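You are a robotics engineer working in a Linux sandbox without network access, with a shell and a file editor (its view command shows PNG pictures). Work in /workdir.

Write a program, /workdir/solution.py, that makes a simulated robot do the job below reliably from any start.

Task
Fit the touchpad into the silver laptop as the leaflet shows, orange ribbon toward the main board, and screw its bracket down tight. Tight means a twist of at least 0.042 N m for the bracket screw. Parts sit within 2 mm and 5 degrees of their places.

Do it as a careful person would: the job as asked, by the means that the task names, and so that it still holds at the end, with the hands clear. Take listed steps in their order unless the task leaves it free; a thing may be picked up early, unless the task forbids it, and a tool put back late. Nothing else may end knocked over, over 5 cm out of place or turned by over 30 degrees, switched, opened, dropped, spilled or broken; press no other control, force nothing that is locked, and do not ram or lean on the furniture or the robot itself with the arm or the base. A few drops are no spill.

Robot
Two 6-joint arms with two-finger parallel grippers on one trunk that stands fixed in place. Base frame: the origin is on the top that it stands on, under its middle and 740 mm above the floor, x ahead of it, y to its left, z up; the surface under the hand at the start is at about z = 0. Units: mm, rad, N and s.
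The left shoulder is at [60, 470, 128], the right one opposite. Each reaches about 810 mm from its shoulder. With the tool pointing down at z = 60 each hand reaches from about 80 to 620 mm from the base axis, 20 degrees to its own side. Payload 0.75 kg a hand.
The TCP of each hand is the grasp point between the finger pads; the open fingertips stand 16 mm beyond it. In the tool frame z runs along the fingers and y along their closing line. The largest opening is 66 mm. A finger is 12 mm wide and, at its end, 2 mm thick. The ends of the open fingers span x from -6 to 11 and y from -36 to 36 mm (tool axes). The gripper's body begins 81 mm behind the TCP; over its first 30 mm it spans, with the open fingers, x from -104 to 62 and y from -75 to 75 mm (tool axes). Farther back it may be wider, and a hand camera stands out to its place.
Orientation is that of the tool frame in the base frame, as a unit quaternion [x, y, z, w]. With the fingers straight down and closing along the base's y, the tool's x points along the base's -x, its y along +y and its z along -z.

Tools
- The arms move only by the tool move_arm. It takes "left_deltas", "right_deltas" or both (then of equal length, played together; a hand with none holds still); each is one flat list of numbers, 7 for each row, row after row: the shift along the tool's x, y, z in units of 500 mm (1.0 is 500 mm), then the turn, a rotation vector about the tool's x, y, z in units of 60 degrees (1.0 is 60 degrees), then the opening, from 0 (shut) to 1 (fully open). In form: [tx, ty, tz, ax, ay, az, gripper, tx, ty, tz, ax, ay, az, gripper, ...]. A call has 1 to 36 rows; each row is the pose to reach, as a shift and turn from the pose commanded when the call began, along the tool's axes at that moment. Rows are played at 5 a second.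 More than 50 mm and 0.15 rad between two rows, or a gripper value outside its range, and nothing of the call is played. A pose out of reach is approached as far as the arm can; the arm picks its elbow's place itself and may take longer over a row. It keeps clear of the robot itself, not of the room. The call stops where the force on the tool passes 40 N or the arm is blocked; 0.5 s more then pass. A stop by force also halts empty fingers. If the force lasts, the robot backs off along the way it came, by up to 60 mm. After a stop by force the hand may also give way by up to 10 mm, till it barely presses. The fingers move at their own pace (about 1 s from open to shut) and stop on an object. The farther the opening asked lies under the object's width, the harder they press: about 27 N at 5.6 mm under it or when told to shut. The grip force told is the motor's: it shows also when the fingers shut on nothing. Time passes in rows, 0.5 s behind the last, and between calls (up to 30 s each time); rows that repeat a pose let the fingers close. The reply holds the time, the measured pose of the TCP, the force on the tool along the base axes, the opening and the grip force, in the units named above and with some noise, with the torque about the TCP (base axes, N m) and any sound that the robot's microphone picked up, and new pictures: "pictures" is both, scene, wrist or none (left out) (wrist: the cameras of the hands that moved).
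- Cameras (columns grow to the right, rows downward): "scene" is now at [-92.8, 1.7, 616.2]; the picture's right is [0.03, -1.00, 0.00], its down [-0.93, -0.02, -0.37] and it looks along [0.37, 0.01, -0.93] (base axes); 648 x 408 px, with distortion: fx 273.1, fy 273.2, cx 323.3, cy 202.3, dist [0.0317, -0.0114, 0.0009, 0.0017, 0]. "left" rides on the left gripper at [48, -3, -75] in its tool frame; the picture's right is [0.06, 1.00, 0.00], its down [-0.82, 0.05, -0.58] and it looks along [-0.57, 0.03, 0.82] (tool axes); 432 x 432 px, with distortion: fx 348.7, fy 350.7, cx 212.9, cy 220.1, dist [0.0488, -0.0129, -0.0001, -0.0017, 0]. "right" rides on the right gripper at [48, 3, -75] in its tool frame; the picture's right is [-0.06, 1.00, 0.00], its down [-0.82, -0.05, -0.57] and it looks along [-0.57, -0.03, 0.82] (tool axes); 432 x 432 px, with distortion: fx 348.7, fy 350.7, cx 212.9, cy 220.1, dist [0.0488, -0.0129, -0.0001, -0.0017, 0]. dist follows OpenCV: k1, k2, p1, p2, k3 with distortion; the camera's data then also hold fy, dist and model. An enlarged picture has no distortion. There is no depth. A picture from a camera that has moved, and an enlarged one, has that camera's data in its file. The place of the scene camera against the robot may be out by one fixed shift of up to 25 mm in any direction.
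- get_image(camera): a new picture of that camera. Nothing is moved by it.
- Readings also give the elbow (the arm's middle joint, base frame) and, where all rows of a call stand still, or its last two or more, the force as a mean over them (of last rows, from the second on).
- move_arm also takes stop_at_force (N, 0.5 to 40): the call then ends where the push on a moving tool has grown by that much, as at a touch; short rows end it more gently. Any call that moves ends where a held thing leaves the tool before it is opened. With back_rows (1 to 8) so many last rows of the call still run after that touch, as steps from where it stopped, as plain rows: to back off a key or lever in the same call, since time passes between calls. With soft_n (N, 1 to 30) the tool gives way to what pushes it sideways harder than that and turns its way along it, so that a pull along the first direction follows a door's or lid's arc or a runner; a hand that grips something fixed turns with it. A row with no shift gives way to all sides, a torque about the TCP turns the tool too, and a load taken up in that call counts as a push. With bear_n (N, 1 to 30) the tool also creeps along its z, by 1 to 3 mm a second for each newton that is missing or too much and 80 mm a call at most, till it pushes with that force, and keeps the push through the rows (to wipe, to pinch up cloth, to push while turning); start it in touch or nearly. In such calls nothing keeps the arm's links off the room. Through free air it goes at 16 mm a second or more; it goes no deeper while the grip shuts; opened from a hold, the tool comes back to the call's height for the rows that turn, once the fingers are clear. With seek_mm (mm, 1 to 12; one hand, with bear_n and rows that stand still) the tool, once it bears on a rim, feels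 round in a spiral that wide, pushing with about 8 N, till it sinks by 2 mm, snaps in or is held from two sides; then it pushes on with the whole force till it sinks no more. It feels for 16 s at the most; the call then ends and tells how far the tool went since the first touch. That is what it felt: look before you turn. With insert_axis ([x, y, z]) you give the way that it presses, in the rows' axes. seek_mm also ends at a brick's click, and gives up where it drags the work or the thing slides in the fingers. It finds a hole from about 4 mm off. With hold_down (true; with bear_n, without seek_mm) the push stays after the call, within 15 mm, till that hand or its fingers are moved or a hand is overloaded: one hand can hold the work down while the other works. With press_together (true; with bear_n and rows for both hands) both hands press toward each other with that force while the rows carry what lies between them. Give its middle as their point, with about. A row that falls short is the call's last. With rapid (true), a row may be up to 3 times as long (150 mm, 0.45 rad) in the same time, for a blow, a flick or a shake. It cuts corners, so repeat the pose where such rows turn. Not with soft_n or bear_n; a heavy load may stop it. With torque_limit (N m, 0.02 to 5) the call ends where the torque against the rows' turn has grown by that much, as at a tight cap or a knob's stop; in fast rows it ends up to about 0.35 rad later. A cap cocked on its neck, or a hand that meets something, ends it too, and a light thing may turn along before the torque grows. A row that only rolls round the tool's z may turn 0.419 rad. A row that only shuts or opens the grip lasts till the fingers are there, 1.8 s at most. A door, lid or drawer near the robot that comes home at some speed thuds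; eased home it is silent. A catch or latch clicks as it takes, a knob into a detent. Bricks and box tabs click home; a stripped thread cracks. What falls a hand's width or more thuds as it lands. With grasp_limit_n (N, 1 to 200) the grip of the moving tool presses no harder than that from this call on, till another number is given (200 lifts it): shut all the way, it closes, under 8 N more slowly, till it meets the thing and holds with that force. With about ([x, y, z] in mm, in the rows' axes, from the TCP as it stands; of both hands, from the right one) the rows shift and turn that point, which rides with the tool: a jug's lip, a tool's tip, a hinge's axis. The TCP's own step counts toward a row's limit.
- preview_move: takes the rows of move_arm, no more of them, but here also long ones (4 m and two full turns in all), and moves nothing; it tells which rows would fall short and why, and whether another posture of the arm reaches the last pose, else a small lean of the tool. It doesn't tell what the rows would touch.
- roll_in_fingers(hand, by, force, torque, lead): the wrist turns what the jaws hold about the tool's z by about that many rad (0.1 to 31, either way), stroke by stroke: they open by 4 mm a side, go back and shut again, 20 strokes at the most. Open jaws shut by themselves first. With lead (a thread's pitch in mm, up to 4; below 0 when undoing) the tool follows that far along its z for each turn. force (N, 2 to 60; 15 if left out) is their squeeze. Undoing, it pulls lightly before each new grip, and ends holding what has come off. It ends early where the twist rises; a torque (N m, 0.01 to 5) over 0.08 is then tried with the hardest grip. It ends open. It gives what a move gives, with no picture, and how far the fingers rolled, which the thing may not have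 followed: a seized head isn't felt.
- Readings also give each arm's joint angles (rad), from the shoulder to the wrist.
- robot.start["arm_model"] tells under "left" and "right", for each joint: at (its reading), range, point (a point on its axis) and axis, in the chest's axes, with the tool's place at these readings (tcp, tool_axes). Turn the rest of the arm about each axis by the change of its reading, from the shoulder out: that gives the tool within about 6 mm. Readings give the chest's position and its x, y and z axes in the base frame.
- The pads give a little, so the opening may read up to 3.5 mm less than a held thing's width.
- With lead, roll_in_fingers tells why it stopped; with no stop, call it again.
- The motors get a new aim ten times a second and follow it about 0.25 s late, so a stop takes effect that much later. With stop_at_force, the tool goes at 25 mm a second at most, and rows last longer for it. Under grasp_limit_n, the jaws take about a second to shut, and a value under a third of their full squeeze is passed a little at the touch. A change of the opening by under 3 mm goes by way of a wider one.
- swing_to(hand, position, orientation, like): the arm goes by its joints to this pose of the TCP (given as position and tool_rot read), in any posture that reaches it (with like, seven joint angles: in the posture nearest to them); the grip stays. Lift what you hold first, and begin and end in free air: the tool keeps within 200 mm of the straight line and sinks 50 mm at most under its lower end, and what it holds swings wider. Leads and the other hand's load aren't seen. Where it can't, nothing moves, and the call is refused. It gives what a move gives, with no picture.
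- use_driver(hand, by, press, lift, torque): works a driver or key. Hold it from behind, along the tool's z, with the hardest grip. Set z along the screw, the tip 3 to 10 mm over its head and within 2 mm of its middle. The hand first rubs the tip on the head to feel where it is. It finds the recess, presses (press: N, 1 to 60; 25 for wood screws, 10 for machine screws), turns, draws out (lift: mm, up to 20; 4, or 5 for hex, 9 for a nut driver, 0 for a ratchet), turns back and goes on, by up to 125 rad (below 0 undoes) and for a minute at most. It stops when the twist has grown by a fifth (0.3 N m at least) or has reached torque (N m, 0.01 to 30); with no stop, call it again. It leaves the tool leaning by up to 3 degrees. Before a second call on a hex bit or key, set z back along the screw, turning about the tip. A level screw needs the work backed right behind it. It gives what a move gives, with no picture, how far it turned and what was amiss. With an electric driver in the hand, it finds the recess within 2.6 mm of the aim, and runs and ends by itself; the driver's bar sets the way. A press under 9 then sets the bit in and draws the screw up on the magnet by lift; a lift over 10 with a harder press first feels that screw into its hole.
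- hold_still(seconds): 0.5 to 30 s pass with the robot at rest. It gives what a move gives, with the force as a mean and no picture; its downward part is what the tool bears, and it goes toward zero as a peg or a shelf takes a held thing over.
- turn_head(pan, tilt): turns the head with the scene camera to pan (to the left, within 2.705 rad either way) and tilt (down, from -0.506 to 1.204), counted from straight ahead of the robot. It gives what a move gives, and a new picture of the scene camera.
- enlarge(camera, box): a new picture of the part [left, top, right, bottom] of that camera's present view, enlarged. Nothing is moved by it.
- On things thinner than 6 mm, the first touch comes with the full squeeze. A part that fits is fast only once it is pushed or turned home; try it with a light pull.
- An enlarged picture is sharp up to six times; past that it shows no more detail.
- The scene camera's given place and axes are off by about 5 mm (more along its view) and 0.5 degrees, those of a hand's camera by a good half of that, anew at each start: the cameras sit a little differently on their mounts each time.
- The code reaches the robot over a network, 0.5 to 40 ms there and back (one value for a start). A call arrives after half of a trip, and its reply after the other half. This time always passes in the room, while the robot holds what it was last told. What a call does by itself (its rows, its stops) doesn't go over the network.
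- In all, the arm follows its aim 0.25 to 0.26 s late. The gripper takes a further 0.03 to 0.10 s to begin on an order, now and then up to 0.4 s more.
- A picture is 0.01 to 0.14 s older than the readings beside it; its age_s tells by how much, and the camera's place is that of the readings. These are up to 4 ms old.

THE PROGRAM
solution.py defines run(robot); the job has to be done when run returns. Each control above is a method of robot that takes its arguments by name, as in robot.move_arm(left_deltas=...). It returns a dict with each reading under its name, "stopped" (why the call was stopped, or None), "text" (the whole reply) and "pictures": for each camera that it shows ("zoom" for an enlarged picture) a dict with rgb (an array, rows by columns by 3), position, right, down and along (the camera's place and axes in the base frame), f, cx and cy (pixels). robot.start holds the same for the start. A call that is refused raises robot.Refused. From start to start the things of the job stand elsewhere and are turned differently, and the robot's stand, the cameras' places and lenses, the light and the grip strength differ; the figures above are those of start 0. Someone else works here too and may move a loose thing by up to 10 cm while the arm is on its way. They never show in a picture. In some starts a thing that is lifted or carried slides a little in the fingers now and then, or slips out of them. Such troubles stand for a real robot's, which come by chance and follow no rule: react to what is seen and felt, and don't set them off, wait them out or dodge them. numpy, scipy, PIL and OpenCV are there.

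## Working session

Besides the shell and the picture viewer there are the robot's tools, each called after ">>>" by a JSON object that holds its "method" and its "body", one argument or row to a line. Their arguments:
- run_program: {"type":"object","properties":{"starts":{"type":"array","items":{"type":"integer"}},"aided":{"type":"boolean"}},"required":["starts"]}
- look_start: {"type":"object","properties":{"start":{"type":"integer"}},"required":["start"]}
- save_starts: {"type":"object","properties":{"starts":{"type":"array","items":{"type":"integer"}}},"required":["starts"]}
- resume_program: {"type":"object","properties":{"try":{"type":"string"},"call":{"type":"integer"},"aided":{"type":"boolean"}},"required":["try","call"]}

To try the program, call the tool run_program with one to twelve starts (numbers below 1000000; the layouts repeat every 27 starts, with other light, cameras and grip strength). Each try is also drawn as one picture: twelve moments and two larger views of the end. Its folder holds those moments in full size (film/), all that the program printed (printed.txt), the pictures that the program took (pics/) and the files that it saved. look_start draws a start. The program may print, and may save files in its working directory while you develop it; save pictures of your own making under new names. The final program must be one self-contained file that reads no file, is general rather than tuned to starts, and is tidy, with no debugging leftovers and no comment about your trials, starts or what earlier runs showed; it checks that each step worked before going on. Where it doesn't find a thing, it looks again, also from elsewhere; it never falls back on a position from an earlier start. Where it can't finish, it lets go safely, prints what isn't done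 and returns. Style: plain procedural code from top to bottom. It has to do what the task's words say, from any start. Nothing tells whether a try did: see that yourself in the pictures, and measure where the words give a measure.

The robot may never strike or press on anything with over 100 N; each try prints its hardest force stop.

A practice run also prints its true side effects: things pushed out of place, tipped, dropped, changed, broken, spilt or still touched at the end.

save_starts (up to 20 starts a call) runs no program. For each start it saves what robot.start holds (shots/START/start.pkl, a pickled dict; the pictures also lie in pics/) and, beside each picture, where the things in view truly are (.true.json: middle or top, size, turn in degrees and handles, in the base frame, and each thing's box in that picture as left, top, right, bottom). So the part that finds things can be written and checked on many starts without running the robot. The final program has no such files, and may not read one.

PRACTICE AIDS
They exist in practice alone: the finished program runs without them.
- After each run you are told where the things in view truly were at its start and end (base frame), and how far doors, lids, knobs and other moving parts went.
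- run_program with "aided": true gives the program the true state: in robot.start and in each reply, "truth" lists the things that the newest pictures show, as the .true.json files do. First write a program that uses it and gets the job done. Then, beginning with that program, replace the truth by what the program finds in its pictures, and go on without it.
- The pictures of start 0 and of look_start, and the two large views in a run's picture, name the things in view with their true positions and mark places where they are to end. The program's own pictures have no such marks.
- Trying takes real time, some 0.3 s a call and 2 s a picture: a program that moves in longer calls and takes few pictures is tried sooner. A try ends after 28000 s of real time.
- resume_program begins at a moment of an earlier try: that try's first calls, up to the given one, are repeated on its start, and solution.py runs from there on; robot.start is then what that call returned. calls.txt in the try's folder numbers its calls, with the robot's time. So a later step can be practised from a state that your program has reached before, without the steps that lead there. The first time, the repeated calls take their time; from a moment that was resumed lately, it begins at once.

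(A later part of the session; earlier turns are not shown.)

View /tmp/a.png

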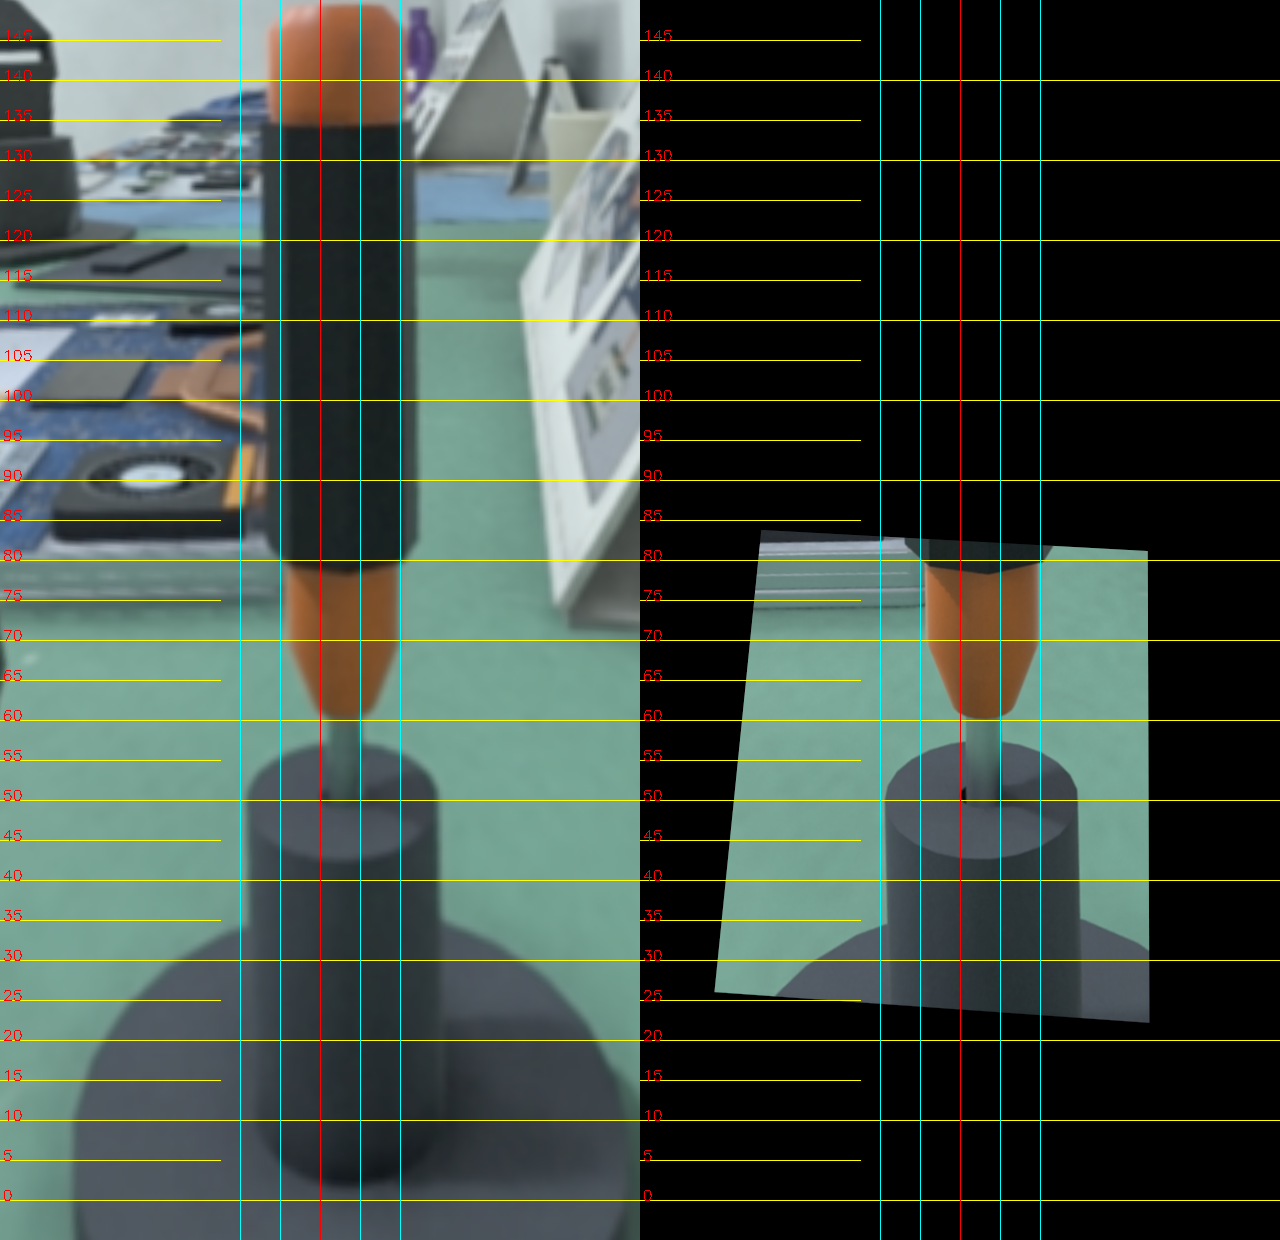

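```bash
cd /workdir; ls; wc -l src/*.py tools/*.py; cat build.sh d.sh
```

```text
build.sh
d.sh
pics
runs
shots
solution.py
src
start0
tools
   54 src/a_geom.py
  199 src/b_vision.py
   37 src/c_kin.py
  161 src/d_motion.py
   73 src/e_shapes.py
   86 src/f_look.py
   26 src/kin.py
   46 src/x0.py
   30 src/x_dbg.py
   76 src/x_exp.py
   12 tools/ed.py
   20 tools/lg.py
   15 tools/mont.py
   21 tools/plot.py
   16 tools/resume.py
   72 tools/vz.py
  944 total
#!/bin/bash
cd /workdir; cat src/[a-w]_*.py src/x_dbg.py src/x_exp.py - > solution.py
#!/bin/bash
# d.sh RUN FROMCALL
awk -v n=${2:-0} '{x=substr($1,2)+0} x>=n' /workdir/runs/$1/dbg.txt | grep -v '   after' | sed "s/'name': 'bracket screw', //g; s/'size': [^]]*], //g; s/'centre': //g; s/\.0\b//g; s/'foot_top_z': //g; s/'yaw': //g; s/'tilt': //g; s/  */ /g" | cut -c1-${3:-330}
```

```bash
cd /workdir; cat src/a_geom.py src/b_vision.py src/c_kin.py
```

```text
import cv2
import numpy as np
from scipy.spatial.transform import Rotation

# ---------------------------------------------------------------- poses (4 x 4, mm and rad)


def pose(shift=(0, 0, 0), turn=(0, 0, 0)):
    T = np.eye(4)
    T[:3, :3] = cv2.Rodrigues(np.array(turn, float))[0]
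    T[:3, 3] = shift
    return T


def at(x=0.0, y=0.0, z=0.0, yaw=0.0):
    return pose((x, y, z), (0, 0, yaw))


def inv(T):
    return np.linalg.inv(T)


def apply(T, points):
    return np.asarray(points, float) @ T[:3, :3].T + T[:3, 3]


def turn_of(T):
    return Rotation.from_matrix(T[:3, :3]).as_rotvec()


def yaw_of(T):
    return float(np.arctan2(T[1, 0], T[0, 0]))


def tilt_of(T):
    return float(np.arccos(min(1.0, abs(T[2, 2]))))


def wrap(angle, period=2 * np.pi):
    return (angle + period / 2) % period - period / 2


def norm(v):
    return float(np.linalg.norm(v))


def gap(A, B):
    """Shift and turn, along the outer frame's axes, that lead from pose A to pose B."""
    return np.r_[B[:3, 3] - A[:3, 3], turn_of(B[:3, :3] @ A[:3, :3].T)]


DOWN = pose(turn=(0, np.pi, 0))


# ---------------------------------------------------------------- finding outlines in pictures
#
# An outline is an array with one row for each edge point: its place (3), the edge's direction (3), the way out
# of the shape (3), the colour mix that is greater inside than outside (3) and the height of the wall below it.

LIGHT = np.array([1, 1, 1]) / 3
WARM = np.array([1.0, 0, -1.0])
GREEN = np.array([-1.0, 2.0, -1.0])
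ANY = np.zeros(3)


def line(a, b, colour, wall=0.0, step=1.5):
    """An edge from a to b, with the inside on its left."""
    a, b = np.array(a, float), np.array(b, float)
    count = max(2, round(norm(b - a) / step))
    along = (b - a) / norm(b - a)
    places = a + np.outer((np.arange(count) + 0.5) / count, b - a)
    return np.c_[places, np.tile(np.r_[along, along[1], -along[0], 0, colour, wall], (count, 1))]


def rectangle(x0, x1, y0, y1, z, colour, wall=0.0, cut=0.7, step=1.5):
    sides = [((x0 + cut, y0), (x1 - cut, y0)), ((x1, y0 + cut), (x1, y1 - cut)),
             ((x1 - cut, y1), (x0 + cut, y1)), ((x0, y1 - cut), (x0, y0 + cut))]
    return np.vstack([line((*a, z), (*b, z), colour, wall, step) for a, b in sides])


def circle(x, y, z, radius, colour, wall=0.0, count=24, hole=False):
    a = np.arange(count) * 2 * np.pi / count
    out = np.c_[np.cos(a), np.sin(a), 0 * a]
    along = np.c_[-np.sin(a), np.cos(a), 0 * a]
    sign = -1 if hole else 1
    return np.c_[out * radius + (x, y, z), sign * along, sign * out, np.tile(np.r_[colour, wall], (count, 1))]


def moved(outline, T):
    turned = [outline[:, k:k + 3] @ T[:3, :3].T for k in (3, 6)]
    return np.hstack([apply(T, outline[:, :3]), *turned, outline[:, 9:]])


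def project(view, points):
    """Pixels and depths of points that are given in the frame in which the view has its pose."""
    local = apply(inv(view["pose"]), points)
    depth = np.maximum(local[..., 2], 1.0)
    return local[..., :2] / depth[..., None] * view["f"] + (view["cx"], view["cy"]), depth


def on_plane(view, pixel, z):
    ray = view["pose"][:3, :3] @ ((pixel[0] - view["cx"]) / view["f"], (pixel[1] - view["cy"]) / view["f"], 1)
    return view["pose"][:3, 3] + ray * (z - view["pose"][2, 3]) / ray[2]


def sample(image, pixels, border=cv2.BORDER_REPLICATE):
    grid = np.clip(pixels, -1e4, 1e4).astype(np.float32)
    if grid.ndim == 2:
        return cv2.remap(image, grid[None], None, cv2.INTER_LINEAR, borderMode=border)[0]
    return cv2.remap(image, grid, None, cv2.INTER_LINEAR, borderMode=border)


def make_view(picture, camera):
    rgb = cv2.GaussianBlur(np.asarray(picture["rgb"], np.float32), (0, 0), 0.8)
    clear = np.zeros(rgb.shape[:2], np.uint8)
    clear[3:-3, 3:-3] = 255
    return dict(rgb=rgb, clear=clear, pose=camera, f=picture["f"], cx=picture["cx"], cy=picture["cy"])


def hide(view, corners, margin=2):
    """Marks what lies behind a convex body as not seen."""
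    hull = cv2.convexHull(np.clip(project(view, corners)[0], -3e4, 3e4).round().astype(np.int32))
    cv2.fillPoly(view["clear"], [hull], 0)
    cv2.polylines(view["clear"], [hull], True, 0, 2 * int(margin) + 1)


def is_clear(view, pixels):
    return sample(view["clear"], pixels, cv2.BORDER_CONSTANT) == 255


def outward(along, out):
    normals = along[:, ::-1] * (1, -1) / (np.linalg.norm(along, axis=1)[:, None] + 1e-9)
    return normals * np.where((normals * out).sum(1) < 0, -1, 1)[:, None]


def lay_out(view, outline, T):
    """Where an outline at pose T shows: points, pixels, outward normals, doubt (pixels) and what is in sight.

    Where the wall under an edge faces the camera, the edge may show anywhere on that wall."""
    points = outline[:, :3].copy()
    pixels = project(view, apply(T, points))[0]
    along = project(view, apply(T, points + 0.05 * outline[:, 3:6]))[0] - pixels
    out = project(view, apply(T, points + 0.05 * outline[:, 6:9]))[0] - pixels
    normals = outward(along, out)
    foot = project(view, apply(T, points - np.outer(outline[:, 12], (0, 0, 1))))[0]
    doubt = np.maximum(((foot - pixels) * normals).sum(1), 0) / 2
    points[:, 2] -= (doubt > 0) * outline[:, 12] / 2
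    pixels = project(view, apply(T, points))[0]
    return points, pixels, normals, doubt, is_clear(view, pixels)


def find_edges(view, pixels, normals, colours, reach, least=0.03):
    """Looks along each normal for the step in colour; gives its distance in pixels, nan where there is none."""
    steps = np.arange(-np.ceil(reach) - 1.5, np.ceil(reach) + 1.6, 0.5)
    spots = pixels[:, None] + normals[:, None] * steps[:, None]
    side = normals[:, None, ::-1] * (1, -1)
    rgb = sum(sample(view["rgb"], spots + k * side) for k in (-1, 0, 1)) / 3
    fall = (rgb[:, :-4] - rgb[:, 4:]) / 2
    fall = np.where(colours.any(1)[:, None], (fall * colours[:, None]).sum(2), np.sqrt((fall ** 2).mean(2)))
    steps = steps[2:-2]
    contrast = fall / (rgb.mean(2)[:, 2:-2] + 20) * is_clear(view, spots[:, 2:-2])
    peak = (fall[:, 1:-1] >= fall[:, :-2]) & (fall[:, 1:-1] > fall[:, 2:]) & (contrast[:, 1:-1] > least)
    merit = peak * np.sqrt(np.abs(contrast[:, 1:-1])) * np.exp(-0.7 * (steps[1:-1] / reach) ** 2)
    rows, best = np.arange(len(pixels)), merit.argmax(1) + 1
    a, b, c = fall[rows, best - 1], fall[rows, best], fall[rows, best + 1]
    found = steps[best] + 0.25 * (a - c) / np.minimum(a - 2 * b + c, -1e-6)
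    return np.where(merit.max(1) > 0, found, np.nan)


def fit(sights, T, slack, reach=3.0, prior=None):
    """Moves a thing from pose T onto its edges in the sights (view, outline), looking up to reach (mm) away.

    slack tells how far the pose may lie from the prior, along and about its own axes (mm, rad). Gives the
    pose, the share of the points in sight that met an edge, and the pose's information matrix."""
    prior = T if prior is None else prior
    stiffness = np.diag(1 / np.square(slack))
    share, information = 0.0, stiffness
    for shrink in (1, 0.7, 0.4, 0.2, 0.1, 0):
        matches, in_sight = [], 0
        for view, outline in sights:
            points, pixels, normals, doubt, seen = lay_out(view, outline, T)
            if seen.sum() < 3:
                continue
            scale = view["f"] / np.median(project(view, apply(T, points[seen]))[1])
            span = max(2.5, 0.15 * scale, reach * shrink * scale)
            seen &= doubt < span
            if not seen.any():
                continue
            in_sight += seen.sum()
            offset = find_edges(view, pixels[seen], normals[seen], outline[seen, 9:12], span)
            use = np.flatnonzero(seen)[np.isfinite(offset)]
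            target = (pixels[use] * normals[use]).sum(1) + offset[np.isfinite(offset)]
            noise = np.hypot(max(0.35, 0.04 * scale, reach * shrink * scale / 4), doubt[use])
            matches.append((view, points[use], normals[use], target, noise))
        if sum(len(match[1]) for match in matches) < 8:
            return T, 0.0, stiffness
        for _ in range(4):
            slopes, misses = [], []
            for view, points, normals, target, noise in matches:
                M = inv(view["pose"]) @ T
                local = apply(M, points)
                flat = local[:, :2] / local[:, 2:]
                pull = np.c_[normals, -(normals * flat).sum(1)] * view["f"] / local[:, 2:] @ M[:3, :3]
                slopes.append(np.c_[pull, np.cross(points, pull)] / noise[:, None])
                misses.append((target - ((flat * view["f"] + (view["cx"], view["cy"])) * normals).sum(1)) / noise)
            slopes, misses = np.vstack(slopes), np.concatenate(misses)
            weighted = slopes.T / (1 + (misses / 2.5) ** 2) ** 2
            information = weighted @ slopes / 4 + stiffness
            home = gap(np.eye(4), inv(T) @ prior)
            step = np.linalg.solve(information, weighted @ misses / 4 + stiffness @ home)
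            T = T @ pose(step[:3], step[3:])
        share = (np.abs(misses) < 2.5).sum() / max(in_sight, 20)
    return T, float(share), information


def doubled(x, y):
    """Directions at twice their angle, so that opposite ones agree."""
    return np.stack([x * x - y * y, 2 * x * y], -1)


def search(view, outline, T, radius, yaws, cell=1.0):
    """The pose in the plane of T, within radius and at one of the yaws, where the outline matches best; its score."""
    size = int(np.hypot(*outline[:, :2].T).max() / cell * 1.15) + 3
    half = size + int(radius / cell)
    x, y = np.meshgrid(*[np.arange(-half, half + 1) * cell] * 2)
    pixels, depth = project(view, apply(T, np.dstack([x, y, 0 * x])))
    soft = cv2.GaussianBlur(view["rgb"], (0, 0), max(0.3, 0.4 * cell * view["f"] / max(depth[half, half], 50)))
    flat = cv2.GaussianBlur(np.log(sample(soft, pixels) + 20), (0, 0), 1.5)
    clear = cv2.erode(is_clear(view, pixels).astype(np.uint8), np.ones((3, 3), np.uint8))
    dy, dx = np.gradient(flat, axis=(0, 1))
    fields = []
    for colour in np.unique(outline[:, 9:12], axis=0):
        slope = np.dstack([dx @ colour, dy @ colour]) if colour.any() else doubled(dx, dy).mean(2)
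        slope *= (clear / (np.linalg.norm(slope, axis=2) + (0.04 if colour.any() else 0.04 ** 2)))[..., None]
        fields.append((colour.any(), (outline[:, 9:12] == colour).all(1), slope.astype(np.float32)))
    eye = apply(inv(T), view["pose"][:3, 3])
    best = (-np.inf, T)
    for yaw in yaws:
        rays = apply(at(yaw=yaw), [outline[:, :3] + 0.05 * way for way in (0, outline[:, 3:6], outline[:, 6:9])]) - eye
        points, along, out = (eye - rays * eye[2] / rays[..., 2:])[..., :2]
        out = outward(along - points, out - points)
        cells = np.clip((points / cell).round().astype(int) + size, 0, 2 * size)
        score = 0
        for signed, chosen, slope in fields:
            stamp = np.zeros((2 * size + 1, 2 * size + 1, 2), np.float32)
            np.add.at(stamp, (cells[chosen, 1], cells[chosen, 0]), (-out if signed else doubled(*out.T))[chosen])
            score = score + cv2.matchTemplate(slope, stamp, cv2.TM_CCORR) / len(outline)
        _, top, _, (column, row) = cv2.minMaxLoc(score)
        if top > best[0]:
            best = (top, T @ at((column + size - half) * cell, (row + size - half) * cell, 0, yaw))
    return best[1], best[0]


# ---------------------------------------------------------------- the arms' kinematics

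JOINTS = [0, 1, 3, 4, 5, 6]


def read_chain(start, hand):
    model = start["arm_model"][hand]
    chest = np.array(start["chest position"]).round()
    axes = np.array(model["axis"], float)[JOINTS]
    tool = pose(model["tcp"] + chest, turn_of(np.array(model["tool_axes"]).T))
    return dict(at=np.array(model["at"])[JOINTS], points=np.array(model["point"])[JOINTS] + chest,
                axes=axes / np.linalg.norm(axes, axis=1)[:, None], tool=tool, range=np.array(model["range"])[JOINTS])


def forward(chain, angles):
    """The tool's pose at these joint angles, and its Jacobian."""
    T, axes, points = np.eye(4), [], []
    for axis, point, change in zip(chain["axes"], chain["points"], angles - chain["at"]):
        axes.append(T[:3, :3] @ axis)
        points.append(apply(T, point))
        joint = pose(turn=axis * change)
        joint[:3, 3] = point - joint[:3, :3] @ point
        T = T @ joint
    T = T @ chain["tool"]
    return T, np.vstack([np.cross(axes, T[:3, 3] - points).T, np.transpose(axes)])


def backward(chain, T, angles):
    for _ in range(40):
        now, jacobian = forward(chain, angles)
        step = np.linalg.lstsq(jacobian, gap(now, T), rcond=None)[0]
        angles = angles + step * min(1, 0.3 / (np.abs(step).max() + 1e-12))
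        if np.abs(step).max() < 1e-5:
            break
    return angles
```

```bash
cd /workdir; cat src/d_motion.py src/e_shapes.py src/f_look.py
```

```text
# ---------------------------------------------------------------- moving an arm
#
# An arm is a dict. Its "angles" are the joint readings, and the true angles differ from them by "offset" and by
# a sag that grows with reach. Friction makes each joint stop short of its aim: "lag" holds the middle and the
# half width of that dead band, learnt from every move, so that the aim can be set just beyond the goal.

OPEN = 66.0
FINGERTIP = 15.0


def read_pose(reply, hand):
    return pose(reply[hand + "_position"], Rotation.from_quat(reply[hand + "_tool_rot"]).as_rotvec())


def camera_pose(picture):
    return pose(picture["position"], turn_of(np.c_[picture["right"], picture["down"], picture["along"]]))


def make_arm(robot, hand):
    start = robot.start
    arm = dict(robot=robot, hand=hand, chain=read_chain(start, hand), aim=read_pose(start, hand), opening=OPEN,
               lens=start["pictures"][hand], offset=np.zeros(11),
               offset_spread=np.diag(np.square([0.02, 0.015, 0.015, 0.05, 0.03, 0.06, 0.01, 0.005, 8, 8, 3])),
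               lag=np.array([[0, 2.5], [-5, 11], [0, 7], [8, 3], [0, 3], [0, 3]]) / 1000,
               lag_spread=np.tile(np.diag([0.005, 0.003]) ** 2, (6, 1, 1)))
    arm["read_mount"] = inv(arm["aim"]) @ camera_pose(arm["lens"])
    arm["mount"] = at(z=-FINGERTIP) @ arm["read_mount"]
    take_readings(arm, start)
    return arm


def take_readings(arm, reply):
    hand = arm["hand"]
    angles = np.array(reply[hand + "_joint angles"])[JOINTS]
    T, jacobian = forward(arm["chain"], angles)
    weight = 1 / np.repeat([0.06, 0.0012], 3)
    rows = np.vstack([jacobian * weight[:, None], np.eye(6) / 0.0006])
    wanted = np.r_[gap(T, read_pose(reply, hand)) * weight, np.zeros(6)]
    arm.update(angles=angles + np.linalg.lstsq(rows, wanted, rcond=None)[0], reply=reply,
               width=reply[hand + "_gripper_width"], force=np.array(reply[hand + "_wrist_force"]))


def offset_basis(arm, angles):
    """How the true joint angles depend on the six joint offsets and the two sags."""
    levers = -forward(arm["chain"], angles)[1][2] / 450
    return np.c_[np.eye(6), np.diag(levers)[:, 1:3]]


def tip_at(arm, angles):
    """The true pose of the point between the fingertips, on the tool's axis."""
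    true = angles + offset_basis(arm, angles) @ arm["offset"][:8]
    return pose(arm["offset"][8:]) @ forward(arm["chain"], true)[0] @ at(z=FINGERTIP)


def tip(arm):
    return tip_at(arm, arm["angles"])


def angles_for(arm, T, near):
    tool = pose(-arm["offset"][8:]) @ T @ at(z=-FINGERTIP)
    true = backward(arm["chain"], tool, near + arm["offset"][:6])
    return true - offset_basis(arm, true - arm["offset"][:6]) @ arm["offset"][:8]


def lose_aim(arm):
    """After a call that moved the aim by itself, takes the aim to be where the arm rests."""
    lag = 0 if "now the measured one" in arm["reply"]["text"] else arm["lag"][:, 0]
    arm["aim"] = forward(arm["chain"], arm["angles"] + lag)[0]
    arm["lag_spread"][:, 0, 0] += 0.008 ** 2


def learn_lag(arm, before, wanted):
    lag = backward(arm["chain"], arm["aim"], arm["angles"]) - arm["angles"]
    moved = arm["angles"] - before
    drift = 0.0004 + 0.01 * min(norm(moved[:5]), 0.6)
    for j, spread in enumerate(arm["lag_spread"]):
        spread += np.diag([drift, drift / 2]) ** 2
        sliding = abs(moved[j]) > 0.002
        row = np.array([1, np.sign(moved[j] if sliding else wanted[j] - before[j])])
        surprise = lag[j] - row @ arm["lag"][j]
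        if sliding or surprise * row[1] > 0:
            gain = spread @ row / (row @ spread @ row + 0.003 ** 2)
            arm["lag"][j] += gain * surprise
            spread -= np.outer(gain, row @ spread)
    arm["lag"][:, 1] = np.clip(arm["lag"][:, 1], 0.001, [0.005, 0.02, 0.016, 0.005, 0.007, 0.005])


def rows_for(arm, aims):
    """A row for each aim (a pose of the tool as the motors read it)."""
    rows = []
    for aim in aims:
        step = inv(arm["aim"]) @ aim
        rows += [*(step[:3, 3] / 500), *(turn_of(step) / (np.pi / 3)), np.clip(arm["opening"] / OPEN, 0, 1)]
    return {arm["hand"] + "_deltas": [float(v) for v in rows]}


def send(arm, aims, **options):
    """Plays the aims. Tells whether all were played in full."""
    reply = arm["robot"].move_arm(**rows_for(arm, aims), **options)
    take_readings(arm, reply)
    whole = not reply["stopped"] and "out of reach" not in reply["text"]
    arm["aim"] = aims[-1]
    if not whole or "bear_n" in options:
        lose_aim(arm)
    return whole


def reaches(arm, poses):
    """Tells whether the fingertips can go through the poses, with some room toward the arm's own shoulder."""
    aims, angles = [], arm["angles"]
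    for T in poses:
        inward = np.r_[arm["chain"]["points"][0, :2] - T[:2, 3], 0]
        for room in (0, 6):
            angles = angles_for(arm, pose(room * inward / norm(inward)) @ T, angles)
            aims.append(forward(arm["chain"], angles)[0])
    return "would fall short" not in arm["robot"].preview_move(**rows_for(arm, aims))["text"]


def follow(arm, path, learn=True, **options):
    """Takes the joints through a list of angles, each aim set beyond its goal by the joint's lag."""
    before = arm["angles"]
    steps = np.diff([before, *path], axis=0)
    beyond = arm["lag"][:, 0] + arm["lag"][:, 1] * np.clip(steps * len(path) / 0.0008, -1, 1)
    whole = send(arm, [forward(arm["chain"], angles)[0] for angles in path + beyond], **options)
    if learn and whole:
        learn_lag(arm, before, path[-1])
    return whole


def move(arm, goal, speed=150.0, **options):
    """Takes the fingertips to a pose along a straight line, at up to speed (mm/s)."""
    start = tip(arm)
    way = gap(start, goal)
    count = int(np.ceil(1.5 * max(norm(way[:3]) / (speed * 0.2), norm(way[3:]) / 0.1, 0.1)))
    if count > 36:
        move(arm, pose(start[:3, 3] + way[:3] / 2, turn_of(pose(turn=way[3:] / 2) @ start)), speed, **options)
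        return move(arm, goal, speed, **options)
    path = [arm["angles"]]
    for part in np.arange(1, count + 1) / count:
        part = part ** 2 * (3 - 2 * part)
        between = pose(start[:3, 3] + part * way[:3], turn_of(pose(turn=part * way[3:]) @ start))
        path.append(angles_for(arm, between, path[-1]))
    return follow(arm, path[1:], **options)


def settle(arm, goal, across=0.3, height=0.4, turn=0.012, point=(0, 0, 0), tries=25):
    """Nudges the arm until a point that rides with the fingertips rests at its goal. Tells whether it does."""
    for _ in range(tries):
        now = tip(arm)
        miss = gap(now @ pose(point), goal @ pose(point))
        if norm(miss[:2]) < across and abs(miss[2]) < height and np.abs(miss[3:]).max() < turn:
            return True
        tool, jacobian = forward(arm["chain"], arm["angles"] + arm["offset"][:6])
        jacobian[:3] += np.cross(jacobian[3:].T, tool[:3, :3] @ np.add(point, (0, 0, FINGERTIP))).T
        step = np.linalg.solve(jacobian, miss)
        step[3:] *= np.abs(step[3:]) > 0.6 * turn
        step[:3] = np.linalg.solve(jacobian[:3, :3], miss[:3] - jacobian[:3, 3:] @ step[3:])
        follow(arm, [arm["angles"] + step])
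    return False


# ---------------------------------------------------------------- the shapes of the things
#
# Each thing's x runs along it, and its y toward the main board where it belongs in the laptop. Its origin is the
# middle of its top face; the seat's is the middle of its floor.

POSTS = [(-58, -14.05), (58, 14.05), (-58, 14.05), (58, -14.05)]
POST_TOP = 4.55
RACK_HOLES = [32.2 * k for k in (-1.5, -0.5, 0.5, 1.5)]
HEAD_RADIUS = 3.25


def laptop_outline():
    """What stays in sight of the laptop when the parts are in: the ribbon's lead and the main board's edge."""
    return np.vstack([rectangle(-6, 6, 29.55, 58, 0.2, WARM),
                      line((-90, 58.08, 0.2), (-8, 58.08, 0.2), -LIGHT, step=3),
                      line((8, 58.08, 0.2), (90, 58.08, 0.2), -LIGHT, step=3)])


def posts_outline():
    return np.vstack([laptop_outline()] + [circle(x, y, POST_TOP, 4.15, WARM, POST_TOP) for x, y in POSTS])


def seat_outline():
    return np.vstack([posts_outline(), rectangle(-48, 48, -27, 27, 0, -LIGHT, cut=9.2)])


def pad_outline():
    board = np.vstack([rectangle(-47.5, 47.5, -26.5, 26.5, 0, GREEN, cut=2.1),
                       rectangle(-28.55, 40.28, -21.54, 21.32, 0, LIGHT, cut=1.1),
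                       rectangle(-27.69, 39.42, -20.68, 20.46, 0, -LIGHT, cut=1.1)])
    ribbon = [line((-9.1, 26, 0.2), (-9.1, 22, 0.2), WARM, step=0.7),
              line((9.1, 22, 0.2), (9.1, 26, 0.2), WARM, step=0.7),
              line((8, 26.6, 0.2), (-8, 26.6, 0.2), WARM, step=0.7),
              line((-10, 14.37, 0.2), (10, 14.37, 0.2), LIGHT, step=0.7)]
    return np.vstack([board[(np.abs(board[:, 0]) > 13) | (board[:, 1] < 0)], *ribbon])


def bracket_outline(colour):
    ends = rectangle(-64, 64, -20, 20, 0, colour, 1.2)
    windows = [circle(x, 0, 0, 9.13, colour, 1.2, 36, True) for x in (-26, 0, 26)]
    holes = [circle(x, y, 0, 2.0, colour, 1.2, 16, True) for x, y in POSTS]
    return np.vstack([ends[np.abs(ends[:, 0]) > 46], *windows, *holes])


def rack_outline():
    return rectangle(-65, 65, -20, 20, 0, WARM, 10)


def finger_outline(width):
    """The edges of both fingers, about the point between their tips."""
    edges = [((8.52, -0.14, -0.11), (-1.2, -0.14, -0.03), (0, -1, 0.3)),
             ((-1.55, -0.14, -0.03), (-11.73, 2.6, -30), (-1, -1, 0)),
             ((8.52, -0.14, -0.11), (8.52, 1.43, -0.11), (1, 0, 0)),
             ((8.52, 1.43, -0.11), (12.47, 10.39, -20), (1, 0, 0))]
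    finger = []
    for a, b, out in edges:
        finger.append(line(a, b, -LIGHT, step=0.7))
        finger[-1][:, 6:9] = out
    finger = np.vstack(finger)
    finger[:, 1] += width / 2
    return np.vstack([finger, finger * np.r_[np.tile((1, -1, 1), 3), np.ones(4)]])


def finger_body(width, side):
    corners = np.array([(-1.6, -0.2, 0), (8.6, -0.2, 0), (8.6, 1.5, 0), (-1.6, 1.5, 0),
                        (-27, 6, -75), (24, 6, -75), (24, 36, -75), (-27, 36, -75)])
    return (corners + (0, width / 2, 0)) * (1, side, 1)


def box(x, y, z0, z1):
    return np.array([(i * x, j * y, z) for i in (-1, 1) for j in (-1, 1) for z in (z0, z1)], float)


# ---------------------------------------------------------------- looking with a hand's camera

FREE = [30, 30, 30, 0.15, 0.15, 0.3]
LEVEL = [30, 30, 0.3, 0.004, 0.004, 0.3]


def zoom_box(lens, camera, points, margin=6.0):
    """The part of a camera's picture that holds the points, with the picture's proportions."""
    size = np.array(lens["rgb"].shape[1::-1], float)
    if points is None:
        return [0, 0, int(size[0]), int(size[1])]
    pixels = project(dict(lens, pose=camera), points)[0]
    low, high = np.clip(pixels.min(0) - margin, 0, size), np.clip(pixels.max(0) + margin, 0, size)
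    span = size * np.clip(((high - low) / size).max(), 1 / 6, 1)
    corner = np.clip((low + high - span) / 2, 0, size - span)
    return [int(round(v)) for v in (*corner, *(corner + span))]


def eye(arm):
    return tip(arm) @ arm["mount"]


def look(arm, points=None, fingers=False):
    """A view from the hand, enlarged round the points. The fingers are masked out unless they are asked for."""
    reply = arm["robot"].enlarge(camera=arm["hand"], box=zoom_box(arm["lens"], eye(arm), points))
    picture = reply["pictures"]["zoom"]
    arm["angles"] = backward(arm["chain"], camera_pose(picture) @ inv(arm["read_mount"]), arm["angles"])
    view = make_view(picture, eye(arm))
    for side in () if fingers else (-1, 1):
        hide(view, apply(tip(arm), finger_body(arm["width"], side)), 1 + view["f"] / 250)
    return view


def find_fingers(arm):
    """Corrects the camera's place on the hand from where it sees the fingertips. Tells whether it saw them."""
    view, outline, here = look(arm, fingers=True), finger_outline(arm["width"]), tip(arm)
    T, score = max((search(view, outline, here @ at(z=z), 9, [0], 0.3) for z in range(-8, 9, 2)),
                   key=lambda found: found[1])
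    T, share, _ = fit([(view, outline)], T, [3, 3, 3, 0.005, 0.005, 0.005], 1.5, here)
    dbg('fingers', score, share, gap(np.eye(4), inv(here) @ T) * DEG); shot('fingers', view, [(outline, T)])  # DBG
    if share > 0.8:
        arm["mount"] = inv(T) @ view["pose"]
    return share > 0.8


def correct(arm, seen, known, information, loose):
    """Corrects the arm's offsets so that a thing that was seen at one pose lies at its known one.

    Of a loose thing only the height is known, and that it lies level. Gives the change of the hand's pose."""
    before = tip(arm)
    tool, jacobian = forward(arm["chain"], arm["angles"] + arm["offset"][:6])
    jacobian[:3] += np.cross(jacobian[3:].T, seen[:3, 3] - tool[:3, 3]).T
    slope = np.c_[jacobian @ offset_basis(arm, arm["angles"]), np.eye(6)[:, :3]]
    axes = np.kron(np.eye(2), seen[:3, :3])
    noise = axes @ inv(information) @ axes.T + np.diag(np.square([0.2, 0.2, 0.2, 0.002, 0.002, 0.002]))
    noise += loose * np.diag([1e6, 1e6, 0.1, 0, 0, 10])
    spread = arm["offset_spread"] + np.diag(np.square([0.0005] * 8 + [0.1] * 3))
    gain = spread @ slope.T @ inv(slope @ spread @ slope.T + noise)
    arm["offset"] = arm["offset"] + gain @ gap(seen, known)
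    arm["offset_spread"] = spread - gain @ slope @ spread
    return tip(arm) @ inv(before)


def level(T, z):
    return at(T[0, 3], T[1, 3], z, yaw_of(T))


def sight(arm, thing, view, radius=4.0, turn=0.0, loose=True):
    """Finds a level thing in a view, near where it was last seen. Keeps its pose and tells whether it is there."""
    sights = [(view, thing["outline"])]
    yaws = np.linspace(-turn, turn, 2 * round(turn / 0.05) + 1)
    T, score = search(view, thing["outline"], thing["pose"], radius, yaws, 1.5 if radius > 10 else 1.0)
    for reach in (6, 2):
        T, share, information = fit(sights, T, FREE, reach)
    dbg('sight', thing['name'], score, share, gap(thing['pose'], T) * DEG); shot(thing['name'], view, [(thing['outline'], T)])  # DBG
    if share < 0.6:
        return False
    for _ in range(1 if loose else 2):
        change = correct(arm, T, level(T, thing["z"]) if loose else thing["pose"], information, loose)
        view["pose"], T = change @ view["pose"], change @ T
    if loose:
        thing["pose"] = level(fit(sights, T, LEVEL, 1, level(T, thing["z"]))[0], thing["z"])
    dbg('   after', gap(thing['pose'], T) * DEG, arm['offset'][:8] * 57.3, arm['offset'][8:])  # DBG
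    return True
```

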